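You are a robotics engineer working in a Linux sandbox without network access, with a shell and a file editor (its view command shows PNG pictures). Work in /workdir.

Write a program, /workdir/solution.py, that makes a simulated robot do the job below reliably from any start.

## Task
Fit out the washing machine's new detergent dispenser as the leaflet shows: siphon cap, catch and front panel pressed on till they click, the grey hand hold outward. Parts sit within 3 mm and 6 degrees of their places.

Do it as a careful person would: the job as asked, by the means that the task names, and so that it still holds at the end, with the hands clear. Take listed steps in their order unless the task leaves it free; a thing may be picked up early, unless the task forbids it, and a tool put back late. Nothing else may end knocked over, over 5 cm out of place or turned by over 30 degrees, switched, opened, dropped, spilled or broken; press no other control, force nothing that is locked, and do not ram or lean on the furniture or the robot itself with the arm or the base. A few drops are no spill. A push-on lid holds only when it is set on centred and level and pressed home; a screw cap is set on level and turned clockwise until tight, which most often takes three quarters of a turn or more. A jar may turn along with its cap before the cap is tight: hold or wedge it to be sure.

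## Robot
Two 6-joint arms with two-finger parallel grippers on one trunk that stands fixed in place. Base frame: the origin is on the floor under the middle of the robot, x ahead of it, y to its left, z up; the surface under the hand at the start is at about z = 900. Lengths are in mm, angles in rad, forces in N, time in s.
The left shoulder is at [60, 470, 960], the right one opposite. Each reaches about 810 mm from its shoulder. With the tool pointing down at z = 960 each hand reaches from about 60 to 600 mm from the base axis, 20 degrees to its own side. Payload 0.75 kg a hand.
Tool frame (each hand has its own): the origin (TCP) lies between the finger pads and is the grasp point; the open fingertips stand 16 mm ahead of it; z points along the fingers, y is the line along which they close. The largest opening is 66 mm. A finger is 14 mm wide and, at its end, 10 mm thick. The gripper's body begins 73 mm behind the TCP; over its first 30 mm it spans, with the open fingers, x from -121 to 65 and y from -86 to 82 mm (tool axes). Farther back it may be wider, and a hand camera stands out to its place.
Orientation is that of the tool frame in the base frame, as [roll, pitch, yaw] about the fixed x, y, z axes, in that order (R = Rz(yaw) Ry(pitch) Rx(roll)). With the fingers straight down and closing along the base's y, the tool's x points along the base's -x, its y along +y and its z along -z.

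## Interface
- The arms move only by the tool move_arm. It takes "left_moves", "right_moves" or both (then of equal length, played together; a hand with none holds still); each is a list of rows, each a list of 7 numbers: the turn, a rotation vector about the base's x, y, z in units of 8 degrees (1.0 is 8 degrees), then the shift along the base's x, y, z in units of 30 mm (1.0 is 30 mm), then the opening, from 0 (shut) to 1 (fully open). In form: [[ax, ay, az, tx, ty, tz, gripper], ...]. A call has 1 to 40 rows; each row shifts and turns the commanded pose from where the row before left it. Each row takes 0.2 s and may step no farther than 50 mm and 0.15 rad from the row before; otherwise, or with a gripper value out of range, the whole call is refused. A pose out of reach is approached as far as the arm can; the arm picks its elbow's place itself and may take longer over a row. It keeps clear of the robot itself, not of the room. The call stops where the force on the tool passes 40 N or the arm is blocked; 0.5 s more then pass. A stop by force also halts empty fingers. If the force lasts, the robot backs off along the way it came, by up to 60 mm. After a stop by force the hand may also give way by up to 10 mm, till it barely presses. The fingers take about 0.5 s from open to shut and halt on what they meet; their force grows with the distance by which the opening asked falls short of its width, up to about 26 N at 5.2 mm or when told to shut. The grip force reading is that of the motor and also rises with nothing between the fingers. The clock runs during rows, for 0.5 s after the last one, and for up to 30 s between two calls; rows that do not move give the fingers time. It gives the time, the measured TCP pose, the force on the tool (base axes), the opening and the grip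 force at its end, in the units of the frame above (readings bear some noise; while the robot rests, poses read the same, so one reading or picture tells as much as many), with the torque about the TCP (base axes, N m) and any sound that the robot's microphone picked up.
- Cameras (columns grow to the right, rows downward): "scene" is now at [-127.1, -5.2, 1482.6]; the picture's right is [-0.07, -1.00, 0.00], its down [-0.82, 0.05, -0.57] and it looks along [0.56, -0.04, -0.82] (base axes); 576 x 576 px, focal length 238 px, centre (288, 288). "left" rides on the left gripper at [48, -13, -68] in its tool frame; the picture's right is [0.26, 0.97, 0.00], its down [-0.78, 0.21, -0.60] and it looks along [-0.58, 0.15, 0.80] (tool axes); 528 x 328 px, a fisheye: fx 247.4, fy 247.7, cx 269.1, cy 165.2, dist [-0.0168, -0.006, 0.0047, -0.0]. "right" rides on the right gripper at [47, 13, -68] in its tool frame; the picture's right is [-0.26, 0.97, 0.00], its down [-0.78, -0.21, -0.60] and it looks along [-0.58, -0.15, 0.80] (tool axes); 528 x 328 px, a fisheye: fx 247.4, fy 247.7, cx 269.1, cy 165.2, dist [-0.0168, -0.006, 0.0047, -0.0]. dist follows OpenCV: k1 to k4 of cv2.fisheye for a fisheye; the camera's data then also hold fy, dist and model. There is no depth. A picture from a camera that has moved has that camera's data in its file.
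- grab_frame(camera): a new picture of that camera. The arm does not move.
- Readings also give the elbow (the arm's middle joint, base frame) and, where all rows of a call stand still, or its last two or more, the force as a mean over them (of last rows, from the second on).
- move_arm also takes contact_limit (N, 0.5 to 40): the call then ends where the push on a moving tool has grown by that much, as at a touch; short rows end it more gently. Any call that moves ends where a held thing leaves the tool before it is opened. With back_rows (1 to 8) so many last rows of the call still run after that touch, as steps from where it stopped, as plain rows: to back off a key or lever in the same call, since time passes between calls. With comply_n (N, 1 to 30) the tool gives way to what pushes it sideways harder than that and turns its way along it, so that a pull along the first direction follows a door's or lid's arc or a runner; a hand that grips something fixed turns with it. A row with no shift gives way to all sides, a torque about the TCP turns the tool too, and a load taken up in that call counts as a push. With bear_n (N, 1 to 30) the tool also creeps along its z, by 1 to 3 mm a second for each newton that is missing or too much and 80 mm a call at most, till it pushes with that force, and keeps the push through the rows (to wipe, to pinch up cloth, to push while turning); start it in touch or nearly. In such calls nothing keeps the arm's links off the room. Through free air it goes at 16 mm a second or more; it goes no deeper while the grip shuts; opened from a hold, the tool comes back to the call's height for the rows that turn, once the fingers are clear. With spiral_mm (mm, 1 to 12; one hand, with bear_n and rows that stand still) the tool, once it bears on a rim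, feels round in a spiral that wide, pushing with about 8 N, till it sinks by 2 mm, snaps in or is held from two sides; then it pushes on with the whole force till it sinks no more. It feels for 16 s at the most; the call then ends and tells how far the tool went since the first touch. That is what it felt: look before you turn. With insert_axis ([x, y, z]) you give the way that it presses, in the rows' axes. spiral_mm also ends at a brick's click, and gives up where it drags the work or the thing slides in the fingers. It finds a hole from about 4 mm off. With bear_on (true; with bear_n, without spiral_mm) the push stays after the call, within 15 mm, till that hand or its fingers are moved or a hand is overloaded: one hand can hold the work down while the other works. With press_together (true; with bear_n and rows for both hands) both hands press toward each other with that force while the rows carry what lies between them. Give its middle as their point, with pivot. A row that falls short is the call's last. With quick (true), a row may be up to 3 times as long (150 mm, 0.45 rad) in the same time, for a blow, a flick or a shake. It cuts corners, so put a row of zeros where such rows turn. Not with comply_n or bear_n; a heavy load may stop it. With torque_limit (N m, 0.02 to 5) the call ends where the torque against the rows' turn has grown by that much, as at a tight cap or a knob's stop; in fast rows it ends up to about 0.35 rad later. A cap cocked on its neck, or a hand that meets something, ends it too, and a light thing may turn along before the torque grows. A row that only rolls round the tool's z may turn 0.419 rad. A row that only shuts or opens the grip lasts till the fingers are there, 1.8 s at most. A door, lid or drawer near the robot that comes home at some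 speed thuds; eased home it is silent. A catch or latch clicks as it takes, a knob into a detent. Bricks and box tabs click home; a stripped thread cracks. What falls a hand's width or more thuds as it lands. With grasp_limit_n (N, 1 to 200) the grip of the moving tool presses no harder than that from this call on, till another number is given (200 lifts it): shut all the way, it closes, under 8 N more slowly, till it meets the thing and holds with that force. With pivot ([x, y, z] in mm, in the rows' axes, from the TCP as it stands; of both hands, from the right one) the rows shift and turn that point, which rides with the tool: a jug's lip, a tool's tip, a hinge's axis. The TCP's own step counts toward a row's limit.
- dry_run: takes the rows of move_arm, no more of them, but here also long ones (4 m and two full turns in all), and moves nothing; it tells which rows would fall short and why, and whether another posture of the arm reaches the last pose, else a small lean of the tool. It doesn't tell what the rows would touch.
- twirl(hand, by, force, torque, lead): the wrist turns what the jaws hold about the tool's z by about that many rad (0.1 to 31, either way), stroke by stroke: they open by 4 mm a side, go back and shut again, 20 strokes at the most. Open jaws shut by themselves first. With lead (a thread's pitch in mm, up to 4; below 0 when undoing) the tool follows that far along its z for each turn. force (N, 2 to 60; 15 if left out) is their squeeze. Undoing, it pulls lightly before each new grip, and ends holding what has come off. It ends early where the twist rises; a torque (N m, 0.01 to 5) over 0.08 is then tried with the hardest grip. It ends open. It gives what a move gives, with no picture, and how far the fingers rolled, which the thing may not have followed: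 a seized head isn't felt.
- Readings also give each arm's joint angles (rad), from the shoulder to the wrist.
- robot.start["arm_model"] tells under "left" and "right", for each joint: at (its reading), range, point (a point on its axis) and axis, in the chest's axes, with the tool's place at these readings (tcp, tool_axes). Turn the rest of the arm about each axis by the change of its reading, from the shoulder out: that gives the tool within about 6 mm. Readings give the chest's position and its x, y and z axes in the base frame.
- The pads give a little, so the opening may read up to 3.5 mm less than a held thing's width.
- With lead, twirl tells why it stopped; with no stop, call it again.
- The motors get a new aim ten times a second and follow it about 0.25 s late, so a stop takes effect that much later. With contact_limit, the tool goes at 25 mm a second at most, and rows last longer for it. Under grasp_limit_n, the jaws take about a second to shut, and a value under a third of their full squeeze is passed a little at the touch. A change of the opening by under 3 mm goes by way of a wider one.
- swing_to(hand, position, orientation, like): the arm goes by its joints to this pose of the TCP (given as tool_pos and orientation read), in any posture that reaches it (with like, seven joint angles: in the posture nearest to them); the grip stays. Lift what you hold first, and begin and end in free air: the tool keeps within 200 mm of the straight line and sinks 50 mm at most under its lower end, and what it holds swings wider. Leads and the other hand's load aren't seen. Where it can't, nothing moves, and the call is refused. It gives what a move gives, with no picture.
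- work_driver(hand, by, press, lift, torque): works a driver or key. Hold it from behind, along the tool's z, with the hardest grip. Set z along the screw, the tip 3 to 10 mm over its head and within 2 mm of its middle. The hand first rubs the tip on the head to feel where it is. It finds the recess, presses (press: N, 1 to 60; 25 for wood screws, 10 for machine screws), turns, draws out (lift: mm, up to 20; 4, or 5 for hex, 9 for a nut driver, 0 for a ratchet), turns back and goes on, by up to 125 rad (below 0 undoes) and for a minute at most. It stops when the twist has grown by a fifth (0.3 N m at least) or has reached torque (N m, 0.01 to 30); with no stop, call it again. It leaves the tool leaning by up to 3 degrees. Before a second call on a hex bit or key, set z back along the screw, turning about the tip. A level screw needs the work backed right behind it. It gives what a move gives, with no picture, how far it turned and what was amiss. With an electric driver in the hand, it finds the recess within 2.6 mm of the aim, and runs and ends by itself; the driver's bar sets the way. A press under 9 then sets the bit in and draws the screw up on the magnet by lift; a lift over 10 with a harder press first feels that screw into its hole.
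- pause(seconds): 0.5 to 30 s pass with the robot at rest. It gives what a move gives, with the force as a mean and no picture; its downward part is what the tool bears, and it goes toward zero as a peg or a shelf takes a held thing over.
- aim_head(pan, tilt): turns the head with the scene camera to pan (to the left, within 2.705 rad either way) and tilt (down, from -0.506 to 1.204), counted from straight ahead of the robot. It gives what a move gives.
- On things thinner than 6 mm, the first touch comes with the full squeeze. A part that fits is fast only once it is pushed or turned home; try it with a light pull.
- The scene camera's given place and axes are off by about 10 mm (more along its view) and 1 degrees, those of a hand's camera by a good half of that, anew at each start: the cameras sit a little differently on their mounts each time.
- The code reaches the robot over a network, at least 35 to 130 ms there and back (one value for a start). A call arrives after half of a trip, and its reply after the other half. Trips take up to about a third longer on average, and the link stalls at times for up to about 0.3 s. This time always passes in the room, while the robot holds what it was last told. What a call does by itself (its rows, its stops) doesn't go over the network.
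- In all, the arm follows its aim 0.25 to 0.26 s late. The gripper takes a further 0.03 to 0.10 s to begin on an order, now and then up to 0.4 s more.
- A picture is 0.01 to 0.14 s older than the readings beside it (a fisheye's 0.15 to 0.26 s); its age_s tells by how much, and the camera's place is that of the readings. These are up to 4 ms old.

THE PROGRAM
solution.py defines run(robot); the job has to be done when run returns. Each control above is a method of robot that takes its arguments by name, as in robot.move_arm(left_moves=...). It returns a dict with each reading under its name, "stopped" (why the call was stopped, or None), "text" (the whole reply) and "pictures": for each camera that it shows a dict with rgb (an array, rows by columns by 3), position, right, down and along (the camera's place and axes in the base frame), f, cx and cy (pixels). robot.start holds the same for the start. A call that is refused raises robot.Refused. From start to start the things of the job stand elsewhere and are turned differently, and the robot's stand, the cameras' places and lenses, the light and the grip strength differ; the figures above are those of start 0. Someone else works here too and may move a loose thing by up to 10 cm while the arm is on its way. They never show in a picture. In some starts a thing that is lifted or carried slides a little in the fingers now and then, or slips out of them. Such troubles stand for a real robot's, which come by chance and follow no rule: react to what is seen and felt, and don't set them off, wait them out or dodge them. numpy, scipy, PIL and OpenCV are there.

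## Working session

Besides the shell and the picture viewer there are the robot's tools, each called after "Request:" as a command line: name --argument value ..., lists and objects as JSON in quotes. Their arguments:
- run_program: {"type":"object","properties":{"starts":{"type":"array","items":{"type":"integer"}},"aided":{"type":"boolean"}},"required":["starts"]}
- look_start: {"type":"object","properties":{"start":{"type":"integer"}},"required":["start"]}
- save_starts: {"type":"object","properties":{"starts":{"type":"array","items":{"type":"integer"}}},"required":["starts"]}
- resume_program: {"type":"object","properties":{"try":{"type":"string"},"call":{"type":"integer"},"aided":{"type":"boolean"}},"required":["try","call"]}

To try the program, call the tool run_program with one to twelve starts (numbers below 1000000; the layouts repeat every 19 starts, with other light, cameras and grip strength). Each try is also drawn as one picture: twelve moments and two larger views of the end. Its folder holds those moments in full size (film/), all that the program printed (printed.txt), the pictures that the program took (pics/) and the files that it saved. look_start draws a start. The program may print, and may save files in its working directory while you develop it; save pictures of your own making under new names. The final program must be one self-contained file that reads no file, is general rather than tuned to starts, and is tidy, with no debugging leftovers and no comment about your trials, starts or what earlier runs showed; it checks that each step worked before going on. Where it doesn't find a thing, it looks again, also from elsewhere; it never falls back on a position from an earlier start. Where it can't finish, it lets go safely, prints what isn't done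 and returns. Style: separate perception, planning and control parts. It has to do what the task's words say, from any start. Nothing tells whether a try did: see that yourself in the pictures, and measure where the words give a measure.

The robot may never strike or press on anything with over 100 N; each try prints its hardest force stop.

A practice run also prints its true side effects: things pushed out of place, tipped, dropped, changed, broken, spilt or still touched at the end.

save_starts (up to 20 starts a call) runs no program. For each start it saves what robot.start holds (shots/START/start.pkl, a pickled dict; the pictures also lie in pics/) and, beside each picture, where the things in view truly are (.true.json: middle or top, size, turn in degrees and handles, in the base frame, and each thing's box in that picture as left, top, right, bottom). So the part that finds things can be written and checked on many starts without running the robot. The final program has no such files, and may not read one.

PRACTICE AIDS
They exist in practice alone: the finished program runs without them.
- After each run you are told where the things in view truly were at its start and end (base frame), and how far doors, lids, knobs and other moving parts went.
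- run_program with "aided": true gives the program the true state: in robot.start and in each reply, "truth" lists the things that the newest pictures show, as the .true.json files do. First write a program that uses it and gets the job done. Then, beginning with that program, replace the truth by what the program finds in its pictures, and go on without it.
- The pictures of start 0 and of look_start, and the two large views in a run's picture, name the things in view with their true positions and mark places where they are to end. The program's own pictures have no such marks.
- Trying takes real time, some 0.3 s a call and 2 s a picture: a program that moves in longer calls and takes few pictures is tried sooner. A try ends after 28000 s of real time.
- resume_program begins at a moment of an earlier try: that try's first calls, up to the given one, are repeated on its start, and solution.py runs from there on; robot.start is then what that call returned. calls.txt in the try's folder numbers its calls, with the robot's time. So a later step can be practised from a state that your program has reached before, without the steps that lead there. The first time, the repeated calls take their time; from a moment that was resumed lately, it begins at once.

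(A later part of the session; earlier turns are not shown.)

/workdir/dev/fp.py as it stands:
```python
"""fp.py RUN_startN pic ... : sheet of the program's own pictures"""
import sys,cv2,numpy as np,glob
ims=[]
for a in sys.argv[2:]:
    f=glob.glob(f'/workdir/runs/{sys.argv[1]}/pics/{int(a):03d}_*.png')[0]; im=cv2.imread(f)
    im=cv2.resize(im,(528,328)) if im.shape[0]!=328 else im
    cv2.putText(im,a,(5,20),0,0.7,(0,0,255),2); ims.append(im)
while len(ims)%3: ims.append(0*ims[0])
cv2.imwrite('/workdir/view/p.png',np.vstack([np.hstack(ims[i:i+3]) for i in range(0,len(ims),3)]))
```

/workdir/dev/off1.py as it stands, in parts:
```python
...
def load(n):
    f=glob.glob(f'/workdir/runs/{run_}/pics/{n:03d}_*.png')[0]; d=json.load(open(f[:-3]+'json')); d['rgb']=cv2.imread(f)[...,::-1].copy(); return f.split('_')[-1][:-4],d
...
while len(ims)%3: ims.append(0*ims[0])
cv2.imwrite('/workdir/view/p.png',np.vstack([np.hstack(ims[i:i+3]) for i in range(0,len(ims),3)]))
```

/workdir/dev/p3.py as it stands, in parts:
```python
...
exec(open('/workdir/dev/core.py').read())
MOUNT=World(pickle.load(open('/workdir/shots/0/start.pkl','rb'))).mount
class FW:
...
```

Request:
run_program --starts '[95,96,97,98,99,100,101,102,103,104]'

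```text
start 95: the program ran to its end; ended at 443 s after 292 calls; force stops 0; side effects: none; picture: runs/044_start95/film.png
truly, at the start (base frame, mm): white detergent dispenser middle [466.0, 134.0, 925.0], turned -81.0 degrees; blue liquid flap middle [387.0, -419.0, 936.0], turned -62.0 degrees; purple softener cover middle [465.0, -283.0, 914.0], turned -147.0 degrees; blue siphon cap middle [472.0, -160.0, 926.0], turned -77.0 degrees; green release catch middle [366.0, -334.0, 911.0], turned -116.0 degrees; dispenser front panel middle [343.0, -120.0, 934.0], turned -158.0 degrees; flap stand middle [387.0, -420.0, 911.0], turned -62.0 degrees; oven mode dial middle [249.0, -360.0, 798.0], turned to 0.0 degrees (shut 0.0, open 270.0); floor spray bottle head middle [639.0, 167.0, 1036.0], turned -78.0 degrees; floor spray bottle trigger middle [632.0, 197.0, 1114.0], turned to -0.0 degrees (shut 0.0, open 20.0); floor spray bottle middle [640.0, 160.0, 1003.0], turned -78.0 degrees; top drawer middle [506.0, 35.0, 772.0], slid to 0.0 (shut 0.0, open 475.0); sponge middle [630.0, -370.0, 916.0]
truly, at the end (base frame, mm): white detergent dispenser middle [354.0, -124.0, 925.0], turned -89.0 degrees; blue liquid flap middle [314.0, -158.0, 934.0], turned -89.0 degrees; purple softener cover middle [367.0, -92.0, 948.0], turned -88.0 degrees; blue siphon cap middle [369.0, -205.0, 936.0], turned 143.0 degrees; green release catch middle [409.0, -211.0, 951.0], turned -88.0 degrees; dispenser front panel middle [352.0, -12.0, 940.0], turned -89.0 degrees; leaflet middle [405.0, 531.0, 1033.0], turned -89.0 degrees; flap stand middle [386.0, -419.0, 911.0], turned -61.0 degrees; oven mode dial middle [249.0, -360.0, 798.0], turned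 to 0.0 degrees (shut 0.0, open 270.0); oven temperature dial middle [249.0, -700.0, 798.0], turned to 0.0 degrees (shut 0.0, open 260.0)
truly, parts that move: oven mode dial turns from 0 (shut) to 270 (open) degrees: 0 at the start, 0 to 0 on the way, 0 at the end; floor spray bottle trigger turns from 0 (shut) to 20 (open) degrees: -0 at the start, -0 to -0 on the way, -0 at the end; top drawer slides from 0 (shut) to 475 (open) mm: 0 at the start, 0 to 0 on the way, 0 at the end; oven temperature dial turns from 0 (shut) to 260 (open) degrees: 0 at the start, 0 to 0 on the way, 0 at the end; second drawer slides from 0 (shut) to 475 (open) mm: 0 at the start, 0 to 0 on the way, 0 at the end; oven door turns from 0 (shut) to 88 (open) degrees: -0 at the start, -0 to -0 on the way, -0 at the end
The right hand moves the front panel.
The right hand moves the siphon cap.
The right hand moves the front panel.
The right hand moves the dispenser.
The right hand fits the flap.
The right hand fits the siphon cap.
The right hand fits the cover.
The right hand fits the catch.
The catch is pressed again.
The right hand fits the front panel.
The front panel is pressed again.
All parts are fitted.

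start 96: the program ran to its end; ended at 677 s after 344 calls; force stops 0; side effects: none; picture: runs/044_start96/film.png
truly, at the start (base frame, mm): white detergent dispenser middle [417.0, 104.0, 925.0], turned -45.0 degrees; blue liquid flap middle [366.0, -316.0, 936.0], turned -99.0 degrees; purple softener cover middle [423.0, -107.0, 914.0], turned 11.0 degrees; blue siphon cap middle [461.0, -296.0, 926.0], turned -82.0 degrees; green release catch middle [428.0, -482.0, 911.0], turned 95.0 degrees; dispenser front panel middle [418.0, -173.0, 934.0], turned -87.0 degrees; leaflet middle [419.0, 564.0, 1033.0], turned -92.0 degrees; flap stand middle [366.0, -316.0, 911.0], turned -99.0 degrees; spare mop pad middle [615.0, 547.0, 905.0]; floor spray bottle trigger middle [632.0, 197.0, 1114.0], turned to -0.0 degrees (shut 0.0, open 20.0); oven mode dial middle [249.0, -360.0, 798.0], turned to 0.0 degrees (shut 0.0, open 270.0); floor spray bottle head middle [639.0, 167.0, 1036.0], turned -78.0 degrees; floor spray bottle middle [640.0, 160.0, 1003.0], turned -78.0 degrees; sponge middle [630.0, -370.0, 916.0]
truly, at the end (base frame, mm): white detergent dispenser middle [413.0, 0.0, 925.0], turned 0.0 degrees; blue liquid flap middle [446.0, -42.0, 934.0], turned 0.0 degrees; purple softener cover middle [382.0, 13.0, 948.0], turned -180.0 degrees; blue siphon cap middle [494.0, 13.0, 936.0], turned 46.0 degrees; green release catch middle [502.0, 53.0, 951.0], turned 0.0 degrees; dispenser front panel middle [454.0, -277.0, 917.0], turned -178.0 degrees; leaflet middle [419.0, 564.0, 1033.0], turned -92.0 degrees; flap stand middle [366.0, -317.0, 911.0], turned -99.0 degrees; oven mode dial middle [249.0, -360.0, 798.0], turned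 to 0.0 degrees (shut 0.0, open 270.0); oven temperature dial middle [249.0, -700.0, 798.0], turned to 0.0 degrees (shut 0.0, open 260.0)
truly, parts that move: floor spray bottle trigger turns from 0 (shut) to 20 (open) degrees: -0 at the start, -0 to -0 on the way, -0 at the end; oven mode dial turns from 0 (shut) to 270 (open) degrees: 0 at the start, 0 to 0 on the way, 0 at the end; oven temperature dial turns from 0 (shut) to 260 (open) degrees: 0 at the start, 0 to 0 on the way, 0 at the end; top drawer slides from 0 (shut) to 475 (open) mm: 0 at the start, 0 to 0 on the way, 0 at the end; second drawer slides from 0 (shut) to 475 (open) mm: 0 at the start, 0 to 0 on the way, 0 at the end; oven door turns from 0 (shut) to 88 (open) degrees: -0 at the start, -0 to -0 on the way, -0 at the end
The right hand moves the cover.
The right hand moves the front panel.
Setback: the front panel has slipped out.
The left hand moves the dispenser.
The right hand fits the flap.
The right hand fits the siphon cap.
Setback: the siphon cap is not where it was.
The right hand fits the siphon cap.
The right hand fits the cover.
The right hand fits the catch.
The right hand fits the front panel.
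Setback: the front panel is not where it was.
The right hand fits the front panel.
Setback: the front panel is not where it was.
The right hand moves the dispenser.
The right hand fits the front panel.
Setback: the front panel is not where it was.
The right hand fits the front panel.
Setback: the front panel is not where it was.
The right hand fits the front panel.
Setback: the front panel is not where it was.
The right hand fits the front panel.
Setback: the front panel is not where it was.
The right hand fits the front panel.
Setback: the front panel is not where it was.
There is no way to bring the front panel to its seat.
Not fitted: front panel.

start 97: the program ran to its end; ended at 426 s after 280 calls; force stops 0; side effects: none; picture: runs/044_start97/film.png
truly, at the start (base frame, mm): white detergent dispenser middle [461.0, 164.0, 925.0], turned 71.0 degrees; blue liquid flap middle [419.0, -383.0, 936.0], turned -101.0 degrees; purple softener cover middle [485.0, -70.0, 914.0], turned 112.0 degrees; blue siphon cap middle [414.0, -242.0, 926.0], turned -70.0 degrees; green release catch middle [359.0, -313.0, 911.0], turned -61.0 degrees; dispenser front panel middle [401.0, -164.0, 934.0], turned -100.0 degrees; flap stand middle [418.0, -384.0, 911.0], turned -101.0 degrees; floor spray bottle trigger middle [632.0, 197.0, 1114.0], turned to -0.0 degrees (shut 0.0, open 20.0); floor spray bottle head middle [639.0, 167.0, 1036.0], turned -78.0 degrees; oven mode dial middle [249.0, -360.0, 798.0], turned to 0.0 degrees (shut 0.0, open 270.0); floor spray bottle middle [640.0, 160.0, 1003.0], turned -78.0 degrees; top drawer middle [506.0, 35.0, 772.0], slid to 0.0 (shut 0.0, open 475.0)
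truly, at the end (base frame, mm): white detergent dispenser middle [374.0, -89.0, 925.0], turned 91.0 degrees; blue liquid flap middle [413.0, -56.0, 934.0], turned -89.0 degrees; purple softener cover middle [360.0, -122.0, 948.0], turned 91.0 degrees; blue siphon cap middle [359.0, -9.0, 936.0], turned -18.0 degrees; green release catch middle [319.0, -2.0, 951.0], turned -90.0 degrees; dispenser front panel middle [375.0, -201.0, 940.0], turned 91.0 degrees; leaflet middle [400.0, 575.0, 1033.0], turned -90.0 degrees; flap stand middle [419.0, -384.0, 911.0], turned -100.0 degrees; oven mode dial middle [249.0, -360.0, 798.0], turned to 0.0 degrees (shut 0.0, open 270.0); oven temperature dial middle [249.0, -700.0, 798.0], turned to 0.0 degrees (shut 0.0, open 260.0)
truly, parts that move: floor spray bottle trigger turns from 0 (shut) to 20 (open) degrees: -0 at the start, -0 to -0 on the way, -0 at the end; oven mode dial turns from 0 (shut) to 270 (open) degrees: 0 at the start, 0 to 0 on the way, 0 at the end; top drawer slides from 0 (shut) to 475 (open) mm: 0 at the start, 0 to 0 on the way, 0 at the end; oven temperature dial turns from 0 (shut) to 260 (open) degrees: 0 at the start, 0 to 0 on the way, 0 at the end; second drawer slides from 0 (shut) to 475 (open) mm: 0 at the start, 0 to 0 on the way, 0 at the end
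The right hand moves the cover.
The right hand moves the front panel.
The left hand moves the dispenser.
The right hand fits the flap.
The right hand fits the siphon cap.
The siphon cap is pressed again.
The right hand fits the cover.
The right hand fits the catch.
The catch is pressed again.
The right hand fits the front panel.
The front panel is pressed again.
All parts are fitted.

start 98: the program ran to its end; ended at 573 s after 426 calls; force stops 0; side effects: none; picture: runs/044_start98/film.png
truly, at the start (base frame, mm): white detergent dispenser middle [461.0, 250.0, 925.0], turned -100.0 degrees; blue liquid flap middle [399.0, -390.0, 936.0], turned -118.0 degrees; purple softener cover middle [422.0, -278.0, 914.0], turned 83.0 degrees; blue siphon cap middle [325.0, -92.0, 926.0], turned -84.0 degrees; green release catch middle [380.0, -202.0, 911.0], turned -105.0 degrees; dispenser front panel middle [407.0, 0.0, 934.0], turned -116.0 degrees; floor spray bottle trigger middle [632.0, 247.0, 1114.0], turned to -0.0 degrees (shut 0.0, open 20.0); floor spray bottle head middle [639.0, 217.0, 1036.0], turned -78.0 degrees; floor spray bottle middle [640.0, 210.0, 1003.0], turned -78.0 degrees; flap stand middle [398.0, -390.0, 911.0], turned -118.0 degrees; oven mode dial middle [249.0, -310.0, 798.0], turned to 0.0 degrees (shut 0.0, open 270.0); top drawer middle [506.0, 85.0, 772.0], slid to 0.0 (shut 0.0, open 475.0)
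truly, at the end (base frame, mm): white detergent dispenser middle [387.0, -36.0, 925.0], turned -102.0 degrees; blue liquid flap middle [341.0, -60.0, 934.0], turned -102.0 degrees; purple softener cover middle [407.0, -8.0, 948.0], turned 78.0 degrees; blue siphon cap middle [383.0, -118.0, 936.0], turned -145.0 degrees; green release catch middle [420.0, -134.0, 951.0], turned -102.0 degrees; dispenser front panel middle [411.0, 73.0, 940.0], turned -103.0 degrees; leaflet middle [422.0, 612.0, 1033.0], turned -92.0 degrees; flap stand middle [399.0, -390.0, 911.0], turned -118.0 degrees; oven temperature dial middle [249.0, -650.0, 798.0], turned to 0.0 degrees (shut 0.0, open 260.0); oven mode dial middle [249.0, -310.0, 798.0], turned to 0.0 degrees (shut 0.0, open 270.0)
truly, parts that move: floor spray bottle trigger turns from 0 (shut) to 20 (open) degrees: -0 at the start, -0 to -0 on the way, -0 at the end; oven mode dial turns from 0 (shut) to 270 (open) degrees: 0 at the start, 0 to 0 on the way, 0 at the end; top drawer slides from 0 (shut) to 475 (open) mm: 0 at the start, 0 to 0 on the way, 0 at the end; oven temperature dial turns from 0 (shut) to 260 (open) degrees: 0 at the start, 0 to 0 on the way, 0 at the end; second drawer slides from 0 (shut) to 475 (open) mm: 0 at the start, 0 to 0 on the way, 0 at the end
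The right hand moves the siphon cap.
The left hand moves the front panel.
The left hand moves the dispenser.
The right hand fits the flap.
The right hand fits the siphon cap.
The siphon cap is pressed again.
The right hand fits the cover.
The right hand fits the catch.
The catch is pressed again.
The left hand fits the front panel.
The front panel is pressed again.
All parts are fitted.

start 99: the program ran to its end; ended at 429 s after 270 calls; force stops 0; side effects: none; picture: runs/044_start99/film.png
truly, at the start (base frame, mm): white detergent dispenser middle [442.0, 136.0, 925.0], turned -86.0 degrees; blue liquid flap middle [364.0, -404.0, 936.0], turned -80.0 degrees; purple softener cover middle [397.0, -37.0, 914.0], turned -15.0 degrees; blue siphon cap middle [472.0, -289.0, 926.0], turned -116.0 degrees; green release catch middle [371.0, -335.0, 911.0], turned -53.0 degrees; dispenser front panel middle [412.0, -143.0, 934.0], turned -112.0 degrees; floor spray bottle head middle [639.0, 167.0, 1036.0], turned -78.0 degrees; floor spray bottle trigger middle [632.0, 197.0, 1114.0], turned to -0.0 degrees (shut 0.0, open 20.0); flap stand middle [364.0, -404.0, 911.0], turned -80.0 degrees; floor spray bottle middle [640.0, 160.0, 1003.0], turned -78.0 degrees; oven mode dial middle [249.0, -360.0, 798.0], turned to 0.0 degrees (shut 0.0, open 270.0); top drawer middle [506.0, 35.0, 772.0], slid to 0.0 (shut 0.0, open 475.0)
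truly, at the end (base frame, mm): white detergent dispenser middle [374.0, -149.0, 925.0], turned -90.0 degrees; blue liquid flap middle [333.0, -182.0, 934.0], turned -90.0 degrees; purple softener cover middle [387.0, -117.0, 948.0], turned 90.0 degrees; blue siphon cap middle [387.0, -230.0, 936.0], turned -118.0 degrees; green release catch middle [427.0, -237.0, 951.0], turned 90.0 degrees; dispenser front panel middle [374.0, -37.0, 940.0], turned -90.0 degrees; leaflet middle [424.0, 560.0, 1033.0], turned -90.0 degrees; flap stand middle [364.0, -404.0, 911.0], turned -80.0 degrees; oven mode dial middle [249.0, -360.0, 798.0], turned to 0.0 degrees (shut 0.0, open 270.0); oven temperature dial middle [249.0, -700.0, 798.0], turned to 0.0 degrees (shut 0.0, open 260.0)
truly, parts that move: floor spray bottle trigger turns from 0 (shut) to 20 (open) degrees: -0 at the start, -0 to -0 on the way, -0 at the end; oven mode dial turns from 0 (shut) to 270 (open) degrees: 0 at the start, 0 to 0 on the way, 0 at the end; top drawer slides from 0 (shut) to 475 (open) mm: 0 at the start, 0 to 0 on the way, 0 at the end; oven temperature dial turns from 0 (shut) to 260 (open) degrees: 0 at the start, 0 to 0 on the way, 0 at the end; second drawer slides from 0 (shut) to 475 (open) mm: 0 at the start, 0 to 0 on the way, 0 at the end
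The right hand moves the cover.
The right hand moves the front panel.
The right hand moves the dispenser.
The right hand fits the flap.
The right hand fits the siphon cap.
The right hand fits the cover.
The right hand fits the catch.
The catch is pressed again.
The right hand fits the front panel.
All parts are fitted.

start 100: the program ran to its end; ended at 659 s after 487 calls; force stops 0; side effects: none; picture: runs/044_start100/film.png
truly, at the start (base frame, mm): white detergent dispenser middle [524.0, 182.0, 925.0], turned 14.0 degrees; blue liquid flap middle [593.0, -220.0, 936.0], turned -98.0 degrees; purple softener cover middle [474.0, -350.0, 914.0], turned 116.0 degrees; blue siphon cap middle [445.0, -187.0, 926.0], turned 69.0 degrees; green release catch middle [496.0, -234.0, 911.0], turned -88.0 degrees; dispenser front panel middle [556.0, -70.0, 934.0], turned -94.0 degrees; oven temperature dial middle [349.0, -650.0, 798.0], turned to 0.0 degrees (shut 0.0, open 260.0)
truly, at the end (base frame, mm): white detergent dispenser middle [459.0, -248.0, 925.0], turned -90.0 degrees; blue liquid flap middle [418.0, -281.0, 934.0], turned -90.0 degrees; purple softener cover middle [472.0, -216.0, 948.0], turned -90.0 degrees; blue siphon cap middle [472.0, -329.0, 936.0], turned 71.0 degrees; green release catch middle [512.0, -336.0, 951.0], turned -91.0 degrees; dispenser front panel middle [459.0, -136.0, 940.0], turned -90.0 degrees; leaflet middle [508.0, 596.0, 1033.0], turned -92.0 degrees; oven temperature dial middle [349.0, -650.0, 798.0], turned to 0.0 degrees (shut 0.0, open 260.0); oven mode dial middle [349.0, -310.0, 798.0], turned to 0.0 degrees (shut 0.0, open 270.0)
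truly, parts that move: oven temperature dial turns from 0 (shut) to 260 (open) degrees: 0 at the start, 0 to 0 on the way, 0 at the end; oven mode dial turns from 0 (shut) to 270 (open) degrees: 0 at the start, 0 to 0 on the way, 0 at the end; top drawer slides from 0 (shut) to 475 (open) mm: 0 at the start, 0 to 0 on the way, 0 at the end; floor spray bottle trigger turns from 0 (shut) to 20 (open) degrees: -0 at the start, -0 to -0 on the way, -0 at the end; second drawer slides from 0 (shut) to 475 (open) mm: 0 at the start, 0 to 0 on the way, 0 at the end; oven door turns from 0 (shut) to 88 (open) degrees: -0 at the start, -0 to -0 on the way, -0 at the end
The right hand moves the front panel.
The left hand moves the dispenser.
The right hand fits the flap.
The right hand fits the siphon cap.
The siphon cap is pressed again.
The right hand fits the cover.
The right hand moves the catch.
The right hand moves the dispenser.
The right hand fits the catch.
The catch is pressed again.
The right hand fits the front panel.
The front panel is pressed again.
All parts are fitted.

start 101: the program ran to its end; ended at 449 s after 302 calls; force stops 0; side effects: none; picture: runs/044_start101/film.png
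truly, at the start (base frame, mm): white detergent dispenser middle [450.0, 274.0, 925.0], turned -2.0 degrees; blue liquid flap middle [420.0, -332.0, 936.0], turned -106.0 degrees; purple softener cover middle [474.0, -198.0, 914.0], turned 85.0 degrees; blue siphon cap middle [431.0, -120.0, 926.0], turned -80.0 degrees; green release catch middle [362.0, -255.0, 911.0], turned -67.0 degrees; dispenser front panel middle [385.0, 56.0, 934.0], turned 125.0 degrees; flap stand middle [420.0, -332.0, 911.0], turned -106.0 degrees; oven mode dial middle [249.0, -260.0, 798.0], turned to 0.0 degrees (shut 0.0, open 270.0); floor spray bottle head middle [639.0, 267.0, 1036.0], turned -78.0 degrees; floor spray bottle trigger middle [632.0, 297.0, 1114.0], turned to -0.0 degrees (shut 0.0, open 20.0); top drawer middle [506.0, 135.0, 772.0], slid to 0.0 (shut 0.0, open 475.0); floor spray bottle middle [640.0, 260.0, 1003.0], turned -78.0 degrees; sponge middle [630.0, -270.0, 916.0]
truly, at the end (base frame, mm): white detergent dispenser middle [354.0, -62.0, 925.0], turned 91.0 degrees; blue liquid flap middle [394.0, -28.0, 934.0], turned -89.0 degrees; purple softener cover middle [341.0, -94.0, 948.0], turned 91.0 degrees; blue siphon cap middle [340.0, 19.0, 936.0], turned 84.0 degrees; green release catch middle [300.0, 26.0, 951.0], turned -89.0 degrees; dispenser front panel middle [355.0, -174.0, 940.0], turned 91.0 degrees; leaflet middle [424.0, 623.0, 1033.0], turned -89.0 degrees; oven temperature dial middle [249.0, -600.0, 798.0], turned to 0.0 degrees (shut 0.0, open 260.0); flap stand middle [420.0, -334.0, 911.0], turned -106.0 degrees; oven mode dial middle [249.0, -260.0, 798.0], turned to 0.0 degrees (shut 0.0, open 270.0)
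truly, parts that move: oven mode dial turns from 0 (shut) to 270 (open) degrees: 0 at the start, 0 to 0 on the way, 0 at the end; floor spray bottle trigger turns from 0 (shut) to 20 (open) degrees: -0 at the start, -0 to -0 on the way, -0 at the end; top drawer slides from 0 (shut) to 475 (open) mm: 0 at the start, 0 to 0 on the way, 0 at the end; oven temperature dial turns from 0 (shut) to 260 (open) degrees: 0 at the start, 0 to 0 on the way, 0 at the end; second drawer slides from 0 (shut) to 475 (open) mm: 0 at the start, 0 to 0 on the way, 0 at the end
The right hand moves the siphon cap.
The right hand moves the front panel.
The left hand moves the dispenser.
The right hand fits the flap.
The right hand fits the siphon cap.
The right hand fits the cover.
The right hand fits the catch.
The catch is pressed again.
The right hand fits the front panel.
All parts are fitted.

start 102: the program ran to its end; ended at 432 s after 290 calls; force stops 0; side effects: none; picture: runs/044_start102/film.png
truly, at the start (base frame, mm): white detergent dispenser middle [455.0, 130.0, 925.0], turned 112.0 degrees; blue liquid flap middle [500.0, -399.0, 936.0], turned -95.0 degrees; purple softener cover middle [456.0, -80.0, 914.0], turned 6.0 degrees; blue siphon cap middle [369.0, -260.0, 926.0], turned -79.0 degrees; green release catch middle [369.0, -349.0, 911.0], turned -58.0 degrees; dispenser front panel middle [395.0, -194.0, 934.0], turned 81.0 degrees; flap stand middle [500.0, -399.0, 911.0], turned -95.0 degrees; oven mode dial middle [249.0, -360.0, 798.0], turned to 0.0 degrees (shut 0.0, open 270.0); floor spray bottle head middle [639.0, 167.0, 1036.0], turned -78.0 degrees; floor spray bottle trigger middle [632.0, 197.0, 1114.0], turned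 to -0.0 degrees (shut 0.0, open 20.0); floor spray bottle middle [640.0, 160.0, 1003.0], turned -78.0 degrees; top drawer middle [506.0, 35.0, 772.0], slid to 0.0 (shut 0.0, open 475.0); sponge middle [630.0, -370.0, 916.0]
truly, at the end (base frame, mm): white detergent dispenser middle [362.0, -28.0, 925.0], turned 90.0 degrees; blue liquid flap middle [402.0, 5.0, 934.0], turned -90.0 degrees; purple softener cover middle [349.0, -60.0, 948.0], turned 90.0 degrees; blue siphon cap middle [349.0, 53.0, 936.0], turned -156.0 degrees; green release catch middle [309.0, 60.0, 951.0], turned 90.0 degrees; dispenser front panel middle [361.0, -140.0, 940.0], turned 90.0 degrees; leaflet middle [408.0, 513.0, 1033.0], turned -92.0 degrees; oven mode dial middle [249.0, -360.0, 798.0], turned to 0.0 degrees (shut 0.0, open 270.0); oven temperature dial middle [249.0, -700.0, 798.0], turned to 0.0 degrees (shut 0.0, open 260.0); flap stand middle [500.0, -399.0, 911.0], turned -94.0 degrees
truly, parts that move: oven mode dial turns from 0 (shut) to 270 (open) degrees: 0 at the start, 0 to 0 on the way, 0 at the end; floor spray bottle trigger turns from 0 (shut) to 20 (open) degrees: -0 at the start, -0 to -0 on the way, -0 at the end; top drawer slides from 0 (shut) to 475 (open) mm: 0 at the start, 0 to 0 on the way, 0 at the end; oven temperature dial turns from 0 (shut) to 260 (open) degrees: 0 at the start, 0 to 0 on the way, 0 at the end; second drawer slides from 0 (shut) to 475 (open) mm: 0 at the start, 0 to 0 on the way, 0 at the end
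The right hand moves the cover.
The left hand moves the dispenser.
The right hand fits the flap.
The right hand fits the siphon cap.
The right hand fits the cover.
The right hand fits the catch.
The catch is pressed again.
The right hand fits the front panel.
The front panel is pressed again.
All parts are fitted.

start 103: the program ran to its end; ended at 1153 s after 1065 calls; force stops 0; side effects: none; picture: runs/044_start103/film.png
truly, at the start (base frame, mm): white detergent dispenser middle [432.0, 278.0, 925.0], turned -9.0 degrees; blue liquid flap middle [509.0, -309.0, 936.0], turned -107.0 degrees; purple softener cover middle [463.0, -214.0, 914.0], turned 93.0 degrees; blue siphon cap middle [455.0, -122.0, 926.0], turned -121.0 degrees; green release catch middle [317.0, -97.0, 911.0], turned -83.0 degrees; dispenser front panel middle [456.0, 48.0, 934.0], turned 32.0 degrees; floor spray bottle head middle [639.0, 267.0, 1036.0], turned -78.0 degrees; floor spray bottle trigger middle [632.0, 297.0, 1114.0], turned to -0.0 degrees (shut 0.0, open 20.0); oven mode dial middle [249.0, -260.0, 798.0], turned to 0.0 degrees (shut 0.0, open 270.0); flap stand middle [509.0, -309.0, 911.0], turned -107.0 degrees; floor spray bottle middle [640.0, 260.0, 1003.0], turned -78.0 degrees; top drawer middle [506.0, 135.0, 772.0], slid to 0.0 (shut 0.0, open 475.0)
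truly, at the end (base frame, mm): white detergent dispenser middle [363.0, 66.0, 925.0], turned -90.0 degrees; blue liquid flap middle [323.0, 32.0, 934.0], turned -90.0 degrees; purple softener cover middle [375.0, 98.0, 948.0], turned 90.0 degrees; blue siphon cap middle [377.0, -15.0, 936.0], turned -128.0 degrees; green release catch middle [417.0, -22.0, 951.0], turned -89.0 degrees; dispenser front panel middle [363.0, 178.0, 940.0], turned -90.0 degrees; leaflet middle [409.0, 646.0, 1033.0], turned -88.0 degrees; oven temperature dial middle [249.0, -600.0, 798.0], turned to 0.0 degrees (shut 0.0, open 260.0); oven mode dial middle [249.0, -260.0, 798.0], turned to 0.0 degrees (shut 0.0, open 270.0)
truly, parts that move: floor spray bottle trigger turns from 0 (shut) to 20 (open) degrees: -0 at the start, -0 to -0 on the way, -0 at the end; oven mode dial turns from 0 (shut) to 270 (open) degrees: 0 at the start, 0 to 0 on the way, 0 at the end; top drawer slides from 0 (shut) to 475 (open) mm: 0 at the start, 0 to 0 on the way, 0 at the end; oven temperature dial turns from 0 (shut) to 260 (open) degrees: 0 at the start, 0 to 0 on the way, 0 at the end; second drawer slides from 0 (shut) to 475 (open) mm: 0 at the start, 0 to 0 on the way, 0 at the end
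The left hand moves the front panel.
The left hand moves the dispenser.
The right hand fits the flap.
The right hand fits the siphon cap.
The siphon cap is pressed again.
The right hand fits the cover.
The right hand fits the catch.
The catch is pressed again.
The left hand fits the front panel.
The front panel is pressed again.
All parts are fitted.

start 104: the program ran to its end; ended at 457 s after 302 calls; force stops 0; side effects: none; picture: runs/044_start104/film.png
truly, at the start (base frame, mm): white detergent dispenser middle [453.0, 76.0, 925.0], turned -81.0 degrees; blue liquid flap middle [562.0, -444.0, 936.0], turned -99.0 degrees; purple softener cover middle [548.0, -126.0, 914.0], turned -94.0 degrees; blue siphon cap middle [537.0, -249.0, 926.0], turned 129.0 degrees; green release catch middle [385.0, -327.0, 911.0], turned -61.0 degrees; dispenser front panel middle [405.0, -149.0, 934.0], turned -32.0 degrees; floor spray bottle trigger middle [682.0, 97.0, 1114.0], turned to -0.0 degrees (shut 0.0, open 20.0); floor spray bottle head middle [689.0, 67.0, 1036.0], turned -78.0 degrees; leaflet middle [464.0, 449.0, 1033.0], turned -86.0 degrees; flap stand middle [562.0, -444.0, 911.0], turned -99.0 degrees; oven mode dial middle [299.0, -460.0, 798.0], turned to 0.0 degrees (shut 0.0, open 270.0); top drawer middle [556.0, -65.0, 772.0], slid to 0.0 (shut 0.0, open 475.0); floor spray bottle middle [690.0, 60.0, 1003.0], turned -78.0 degrees
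truly, at the end (base frame, mm): white detergent dispenser middle [408.0, -160.0, 925.0], turned -92.0 degrees; blue liquid flap middle [366.0, -191.0, 934.0], turned -92.0 degrees; purple softener cover middle [422.0, -129.0, 948.0], turned -92.0 degrees; blue siphon cap middle [418.0, -241.0, 936.0], turned 160.0 degrees; green release catch middle [458.0, -250.0, 951.0], turned 88.0 degrees; dispenser front panel middle [413.0, -48.0, 940.0], turned -92.0 degrees; leaflet middle [464.0, 449.0, 1033.0], turned -86.0 degrees; oven mode dial middle [299.0, -460.0, 798.0], turned to 0.0 degrees (shut 0.0, open 270.0)
truly, parts that move: floor spray bottle trigger turns from 0 (shut) to 20 (open) degrees: -0 at the start, -0 to -0 on the way, -0 at the end; oven mode dial turns from 0 (shut) to 270 (open) degrees: 0 at the start, 0 to 0 on the way, 0 at the end; top drawer slides from 0 (shut) to 475 (open) mm: 0 at the start, 0 to 0 on the way, 0 at the end; second drawer slides from 0 (shut) to 475 (open) mm: 0 at the start, 0 to 0 on the way, 0 at the end; oven temperature dial turns from 0 (shut) to 260 (open) degrees: 0 at the start, 0 to 0 on the way, 0 at the end
The right hand moves the cover.
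The right hand moves the front panel.
The right hand moves the dispenser.
The right hand fits the flap.
The right hand fits the siphon cap.
The siphon cap is pressed again.
The right hand fits the cover.
The right hand fits the catch.
The catch is pressed again.
The right hand fits the front panel.
The front panel is pressed again.
All parts are fitted.
```

```bash
cd /workdir && cmp solution.py old/final_043.py && cmp solution.py runs/044_start96/solution.py && echo same; ls runs/044_start96/film | tr '\n' ' '; ls runs/044_start96/pics | grep png | head -40 | tr '\n' ' '; python3 - <<'E'
import cv2,glob
im=cv2.imread('/workdir/runs/044_start95/film.png'); print(im.shape)
E
```

```text
same
00_0s.png 01_31s.png 02_78s.png 03_124s.png 04_151s.png 05_196s.png 06_244s.png 07_303s.png 08_374s.png 09_487s.png 10_589s.png 11_677s.png 000_left.png 000_right.png 000_scene.png 006_scene.png 009_left.png 012_right.png 015_right.png 020_right.png 023_right.png 026_right.png 030_right.png 033_right.png 040_right.png 044_right.png 046_right.png 051_right.png 054_right.png 059_scene.png 061_right.png 064_right.png 066_right.png 069_scene.png 071_right.png 074_right.png 076_right.png 079_left.png 081_left.png 083_right.png 088_left.png 090_left.png 094_left.png 102_left.png 107_right.png 109_right.png 114_right.png 117_right.png 120_right.png 122_right.png 126_right.png 129_right.png (1000, 1280, 3)
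```

View /workdir/runs/044_start96/film.png

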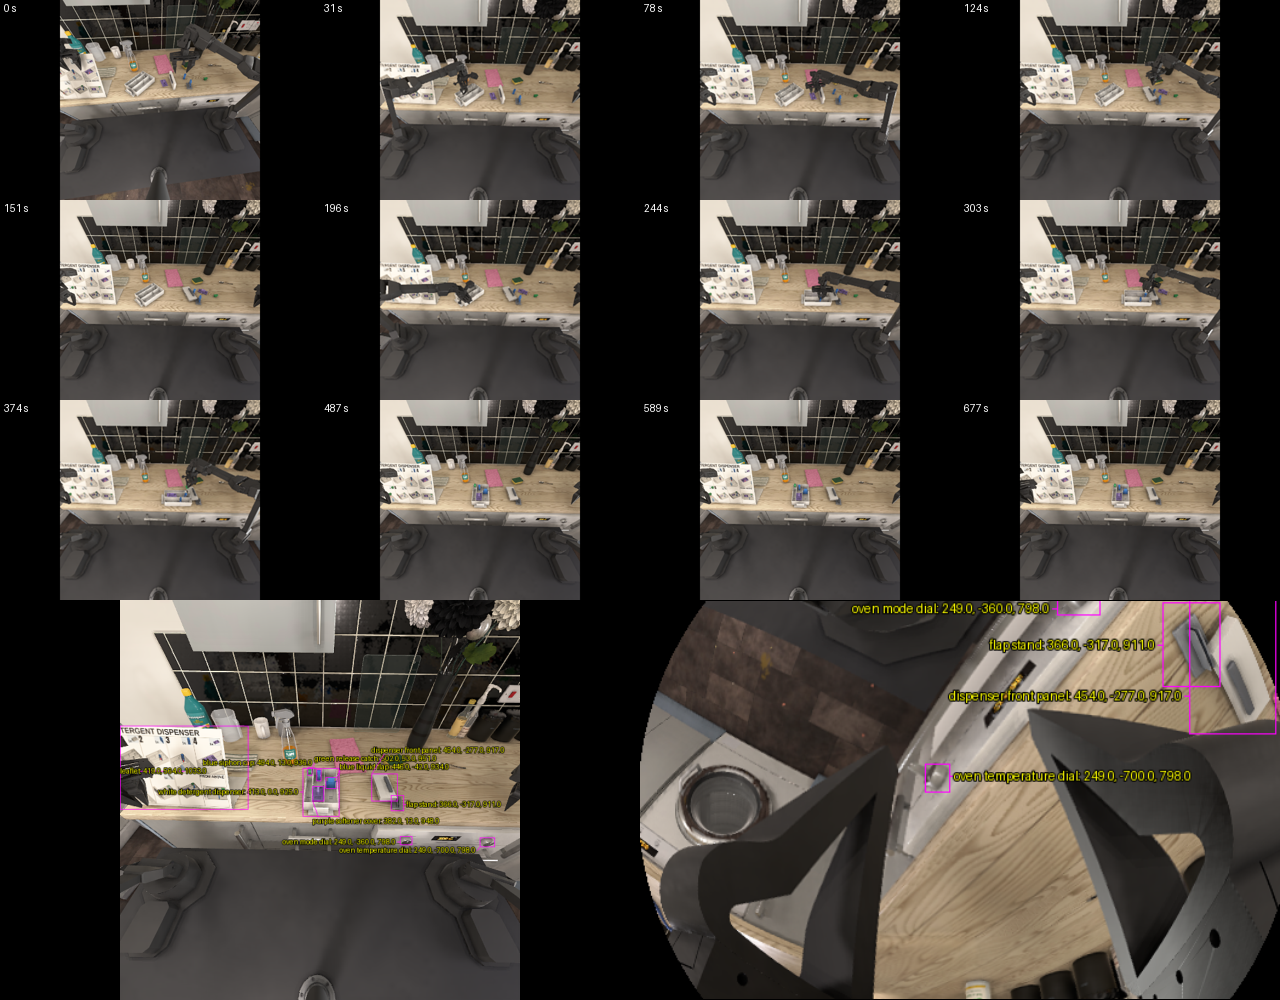

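```bash
cd /workdir && python3 - <<'E'
import cv2,glob,numpy as np,pickle
ims=[]
for n in (95,97,98,99,100,101,102,103,104):
    f=sorted(glob.glob(f'runs/044_start{n}/film/*.png'))[-1]; im=cv2.imread(f); h,w=im.shape[:2]
    c=im[int(h*.30):int(h*.62),int(w*.28):int(w*.78)]; c=cv2.resize(c,(520,333),interpolation=cv2.INTER_CUBIC); cv2.putText(c,str(n),(5,24),0,.8,(0,0,255),2); ims.append(c)
cv2.imwrite('view/p.png',np.vstack([np.hstack(ims[i:i+3]) for i in (0,3,6)]))
# end states as reported: dispenser, flap, cover, cap, catch, panel (x, y, z, yaw)
E={95:[(354,-124,925,-89),(314,-158,934,-89),(367,-92,948,-88),(369,-205,936,0),(409,-211,951,-88),(352,-12,940,-89)],
97:[(374,-89,925,91),(413,-56,934,-89),(360,-122,948,91),(359,-9,936,0),(319,-2,951,-90),(375,-201,940,91)],
98:[(387,-36,925,-102),(341,-60,934,-102),(407,-8,948,78),(383,-118,936,0),(420,-134,951,-102),(411,73,940,-103)],
99:[(374,-149,925,-90),(333,-182,934,-90),(387,-117,948,90),(387,-230,936,0),(427,-237,951,90),(374,-37,940,-90)],
100:[(459,-248,925,-90),(418,-281,934,-90),(472,-216,948,-90),(472,-329,936,0),(512,-336,951,-91),(459,-136,940,-90)],
101:[(354,-62,925,91),(394,-28,934,-89),(341,-94,948,91),(340,19,936,0),(300,26,951,-89),(355,-174,940,91)],
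102:[(362,-28,925,90),(402,5,934,-90),(349,-60,948,90),(349,53,936,0),(309,60,951,90),(361,-140,940,90)],
103:[(363,66,925,-90),(323,32,934,-90),(375,98,948,90),(377,-15,936,0),(417,-22,951,-89),(363,178,940,-90)],
104:[(408,-160,925,-92),(366,-191,934,-92),(422,-129,948,-92),(418,-241,936,0),(458,-250,951,88),(413,-48,940,-92)]}
seats=np.array([(33,-40.3),(-32,13.4),(81,13.5),(88,53.5),(-112,0)])
for n,r in E.items():
    r=np.array(r,float); a=np.radians(r[0,3]); R=np.array([[np.cos(a),np.sin(a)],[-np.sin(a),np.cos(a)]])
    print(n,'off seat',np.linalg.norm((r[1:,:2]-r[0,:2])@R.T-seats,axis=1).round(1),'panel turn',r[5,3]-r[0,3])
S=pickle.load(open('shots/0/start.pkl','rb')); m=S['arm_model']['right']
for j in (m['joints'] if isinstance(m,dict) and 'joints' in m else m.values() if isinstance(m,dict) else m): print(j)
E
```

```text
95 off seat [0.4 0.3 0.3 0.1 0. ] panel turn 0.0
97 off seat [1.  1.4 0.8 0.1 1. ] panel turn 0.0
98 off seat [0.3 0.6 0.4 1.3 0.9] panel turn -1.0
99 off seat [0.7 0.4 0.5 0.5 0. ] panel turn 0.0
100 off seat [0.7 0.4 0.5 0.5 0. ] panel turn 0.0
101 off seat [0.4 0.3 0.9 1.4 1. ] panel turn 0.0
102 off seat [0.3 0.4 0.5 0.5 1. ] panel turn 0.0
103 off seat [1.  1.4 0.5 0.5 0. ] panel turn 0.0
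104 off seat [0.8 0.7 0.8 0.4 1.1] panel turn 0.0
[0.85818, -0.00646, 0.0, 1.37183, 0.0007, 1.78687, 0.85573]
[[-3.05433, 3.05433], [-1.81514, 1.22173], [0.0, 0.0], [0.03491, 3.10669], [-3.05433, 3.05433], [-1.8326, 2.19911], [-3.05433, 3.05433]]
[[60.0, -470.0, -48.0], [60.0, -470.0, 0.0], [60.0, -470.0, 0.0], [97.7, -426.4, 300.4], [225.7, -278.3, 341.2], [289.7, -204.2, 361.6], [288.9, -205.0, 256.8]]
[[0.0, 0.0, 1.0], [-0.7566, 0.6538, 0.0], [0.0, 0.0, 0.0], [-0.7566, 0.6538, 0.0], [0.6401, 0.7407, 0.2039], [-0.7567, 0.6537, 0.0007], [-0.0075, -0.0076, -0.9999]]
[False, False, False, False, False, False, False]
[288.3, -205.7, 161.8]
[[-1.0, -0.0017, 0.0067], [-0.0018, 1.0, -0.0076], [-0.0067, -0.0076, -0.9999]]
```

View /workdir/view/p.png

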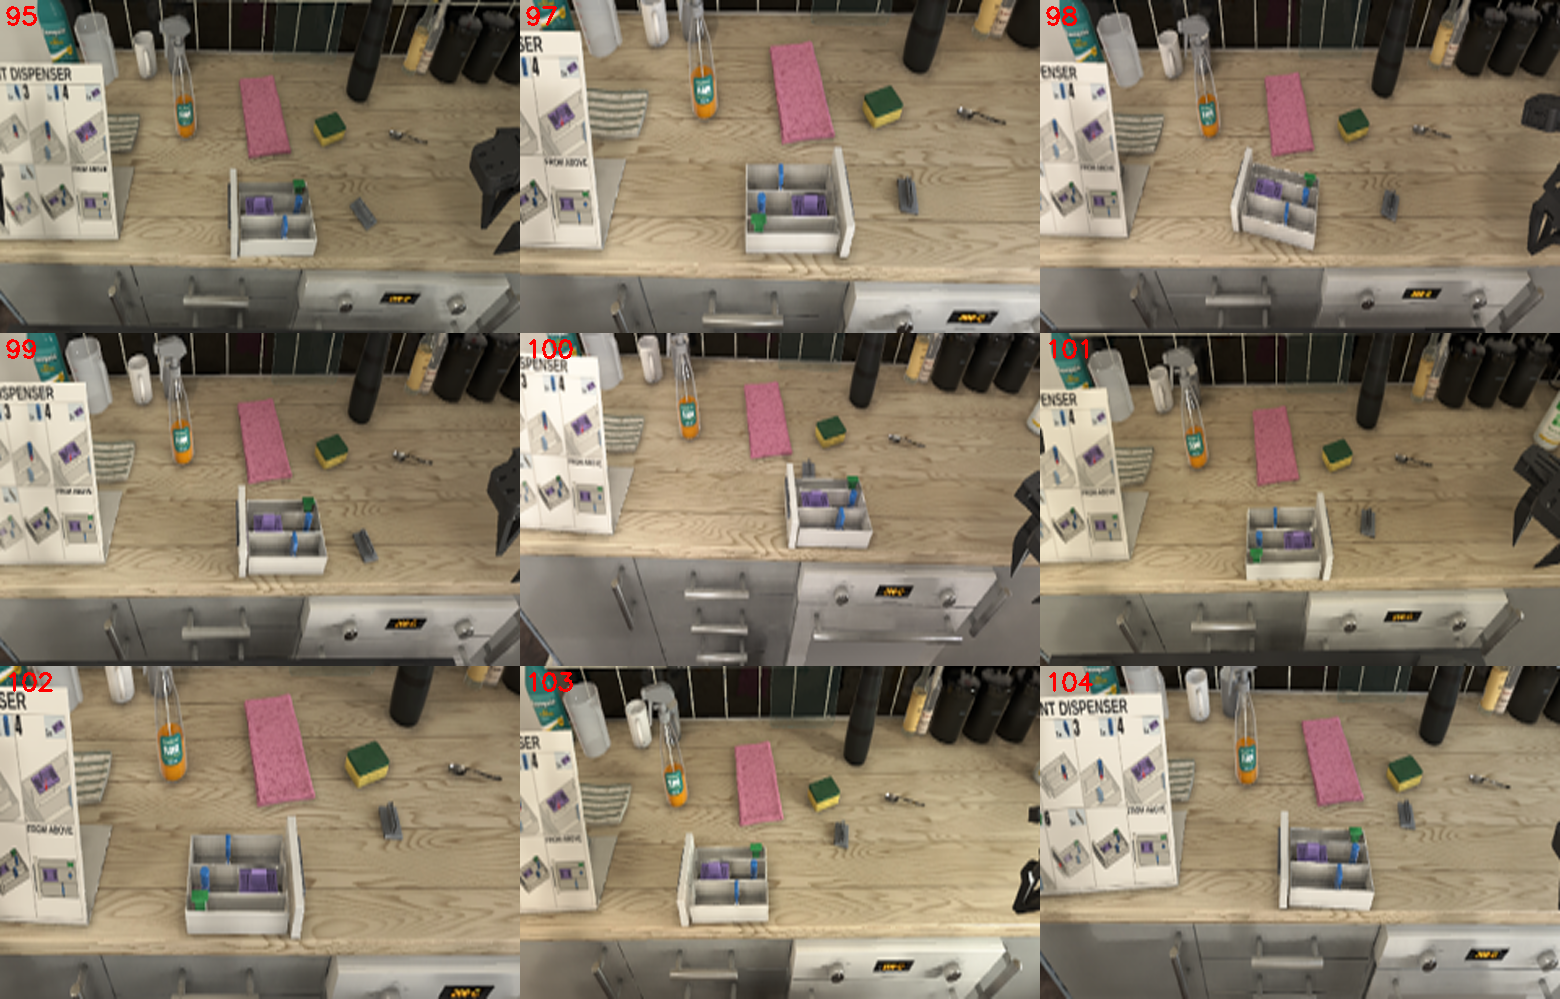

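```bash
cd /workdir && cp -r src /tmp/src_keep && python3 dev/fp.py 044_start96 59 61 64 66 69 71 74 76 83 && grep -n "grab_frame" runs/044_start96/calls.txt | sed -n 14,24p; ls runs/041_start87/pics | grep scene.png | tr '\n' ' '; tail -5 runs/041_start87/calls.txt; cat dev/job2r.py | head -20; cat runs/041_start87/printed.txt | tail -12; python3 - <<'E'
import json,numpy as np,cv2
d=json.load(open('/workdir/runs/044_start96/pics/059_scene.json')); im=cv2.imread('/workdir/runs/044_start96/pics/059_scene.png')
R=np.array([d['right'],d['down'],d['along']]).T; o=np.array(d['position'])
for x in (100,150,200,250):
  for z,col in ((900,(0,0,255)),):
    P=np.array([(x,y,z) for y in range(-900,900,25)]); c=(P-o)@R; uv=c[:,:2]/c[:,2:]*d['f']+(d['cx'],d['cy'])
    for u in uv: cv2.circle(im,(int(u[0]),int(u[1])),1,col,-1)
cv2.imwrite('/workdir/view/a.png',cv2.resize(cv2.convertScaleAbs(im[150:520],alpha=1.6),None,fx=2,fy=2))
E
```

```text
42:42 119.0 s grab_frame
46:46 129.8 s grab_frame
48:48 135.9 s grab_frame
50:50 140.2 s grab_frame
52:52 144.7 s grab_frame
54:54 150.7 s grab_frame
56:56 156.9 s grab_frame
58:58 161.8 s grab_frame
60:60 166.1 s grab_frame
62:62 171.1 s grab_frame
64:64 174.7 s grab_frame
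000_scene.png 005_scene.png 256_scene.png 264_scene.png 281_scene.png 304_scene.png 312_scene.png 339_scene.png 378 713.6 s move_arm
379 714.9 s move_arm
380 715.0 s grab_frame
381 716.7 s move_arm
382 720.9 s move_arm
def job(robot):
    world=World(robot.start); arms=Arms(robot,world); eyes=Eyes(robot,world,arms); L=robot.robot.L; out=[]
    for h in HANDS: world.develop(h,robot.start['pictures'][h])
    h0=World._hand_hold; T=list(robot.truth.values())
    def hh(self,pic,ma):
        v=h0(self,pic,ma); P=self.camera(pic.name)@ma.place; t=tr_pose(tr_of(list(robot.truth.values()),PANEL),PANEL); d=wrapped(yaw_of(P)-yaw_of(t)); e=inverse(ma.place)[:3,3]
        if length((P-t)[:2,3])<60 and abs(np.sin(d))<.3 and ma.quality>.4: out.append(f"{pic.name[0]}{'T' if abs(d)<1 else 'F'} x/z={e[0]/e[2]:.2f} q={ma.quality:.2f} v={v:.1f}")
        return v
    World._hand_hold=hh
    for name,k,_ in L[1:]:
        if name!='grab_frame': world.feel(getattr(robot,name)(**k))
        elif k['camera']=='scene': eyes.look_over(); rough={k:world.place(k) for k in world.things}
        else: eyes.look(k['camera'])
    print('RESULT',RUN[-8:],' | '.join(out),tr_err(world,robot.truth.values(),PANEL).round())
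The left hand moves the dispenser.
The right hand fits the front panel.
Setback: the front panel is not where it was.
The right hand fits the front panel.
Setback: the front panel is not where it was.
The right hand fits the front panel.
Setback: the front panel is not where it was.
The right hand fits the front panel.
Setback: the front panel is not where it was.
The right hand fits the front panel.
Setback: the front panel is not where it was.
Not fitted: front panel.
```

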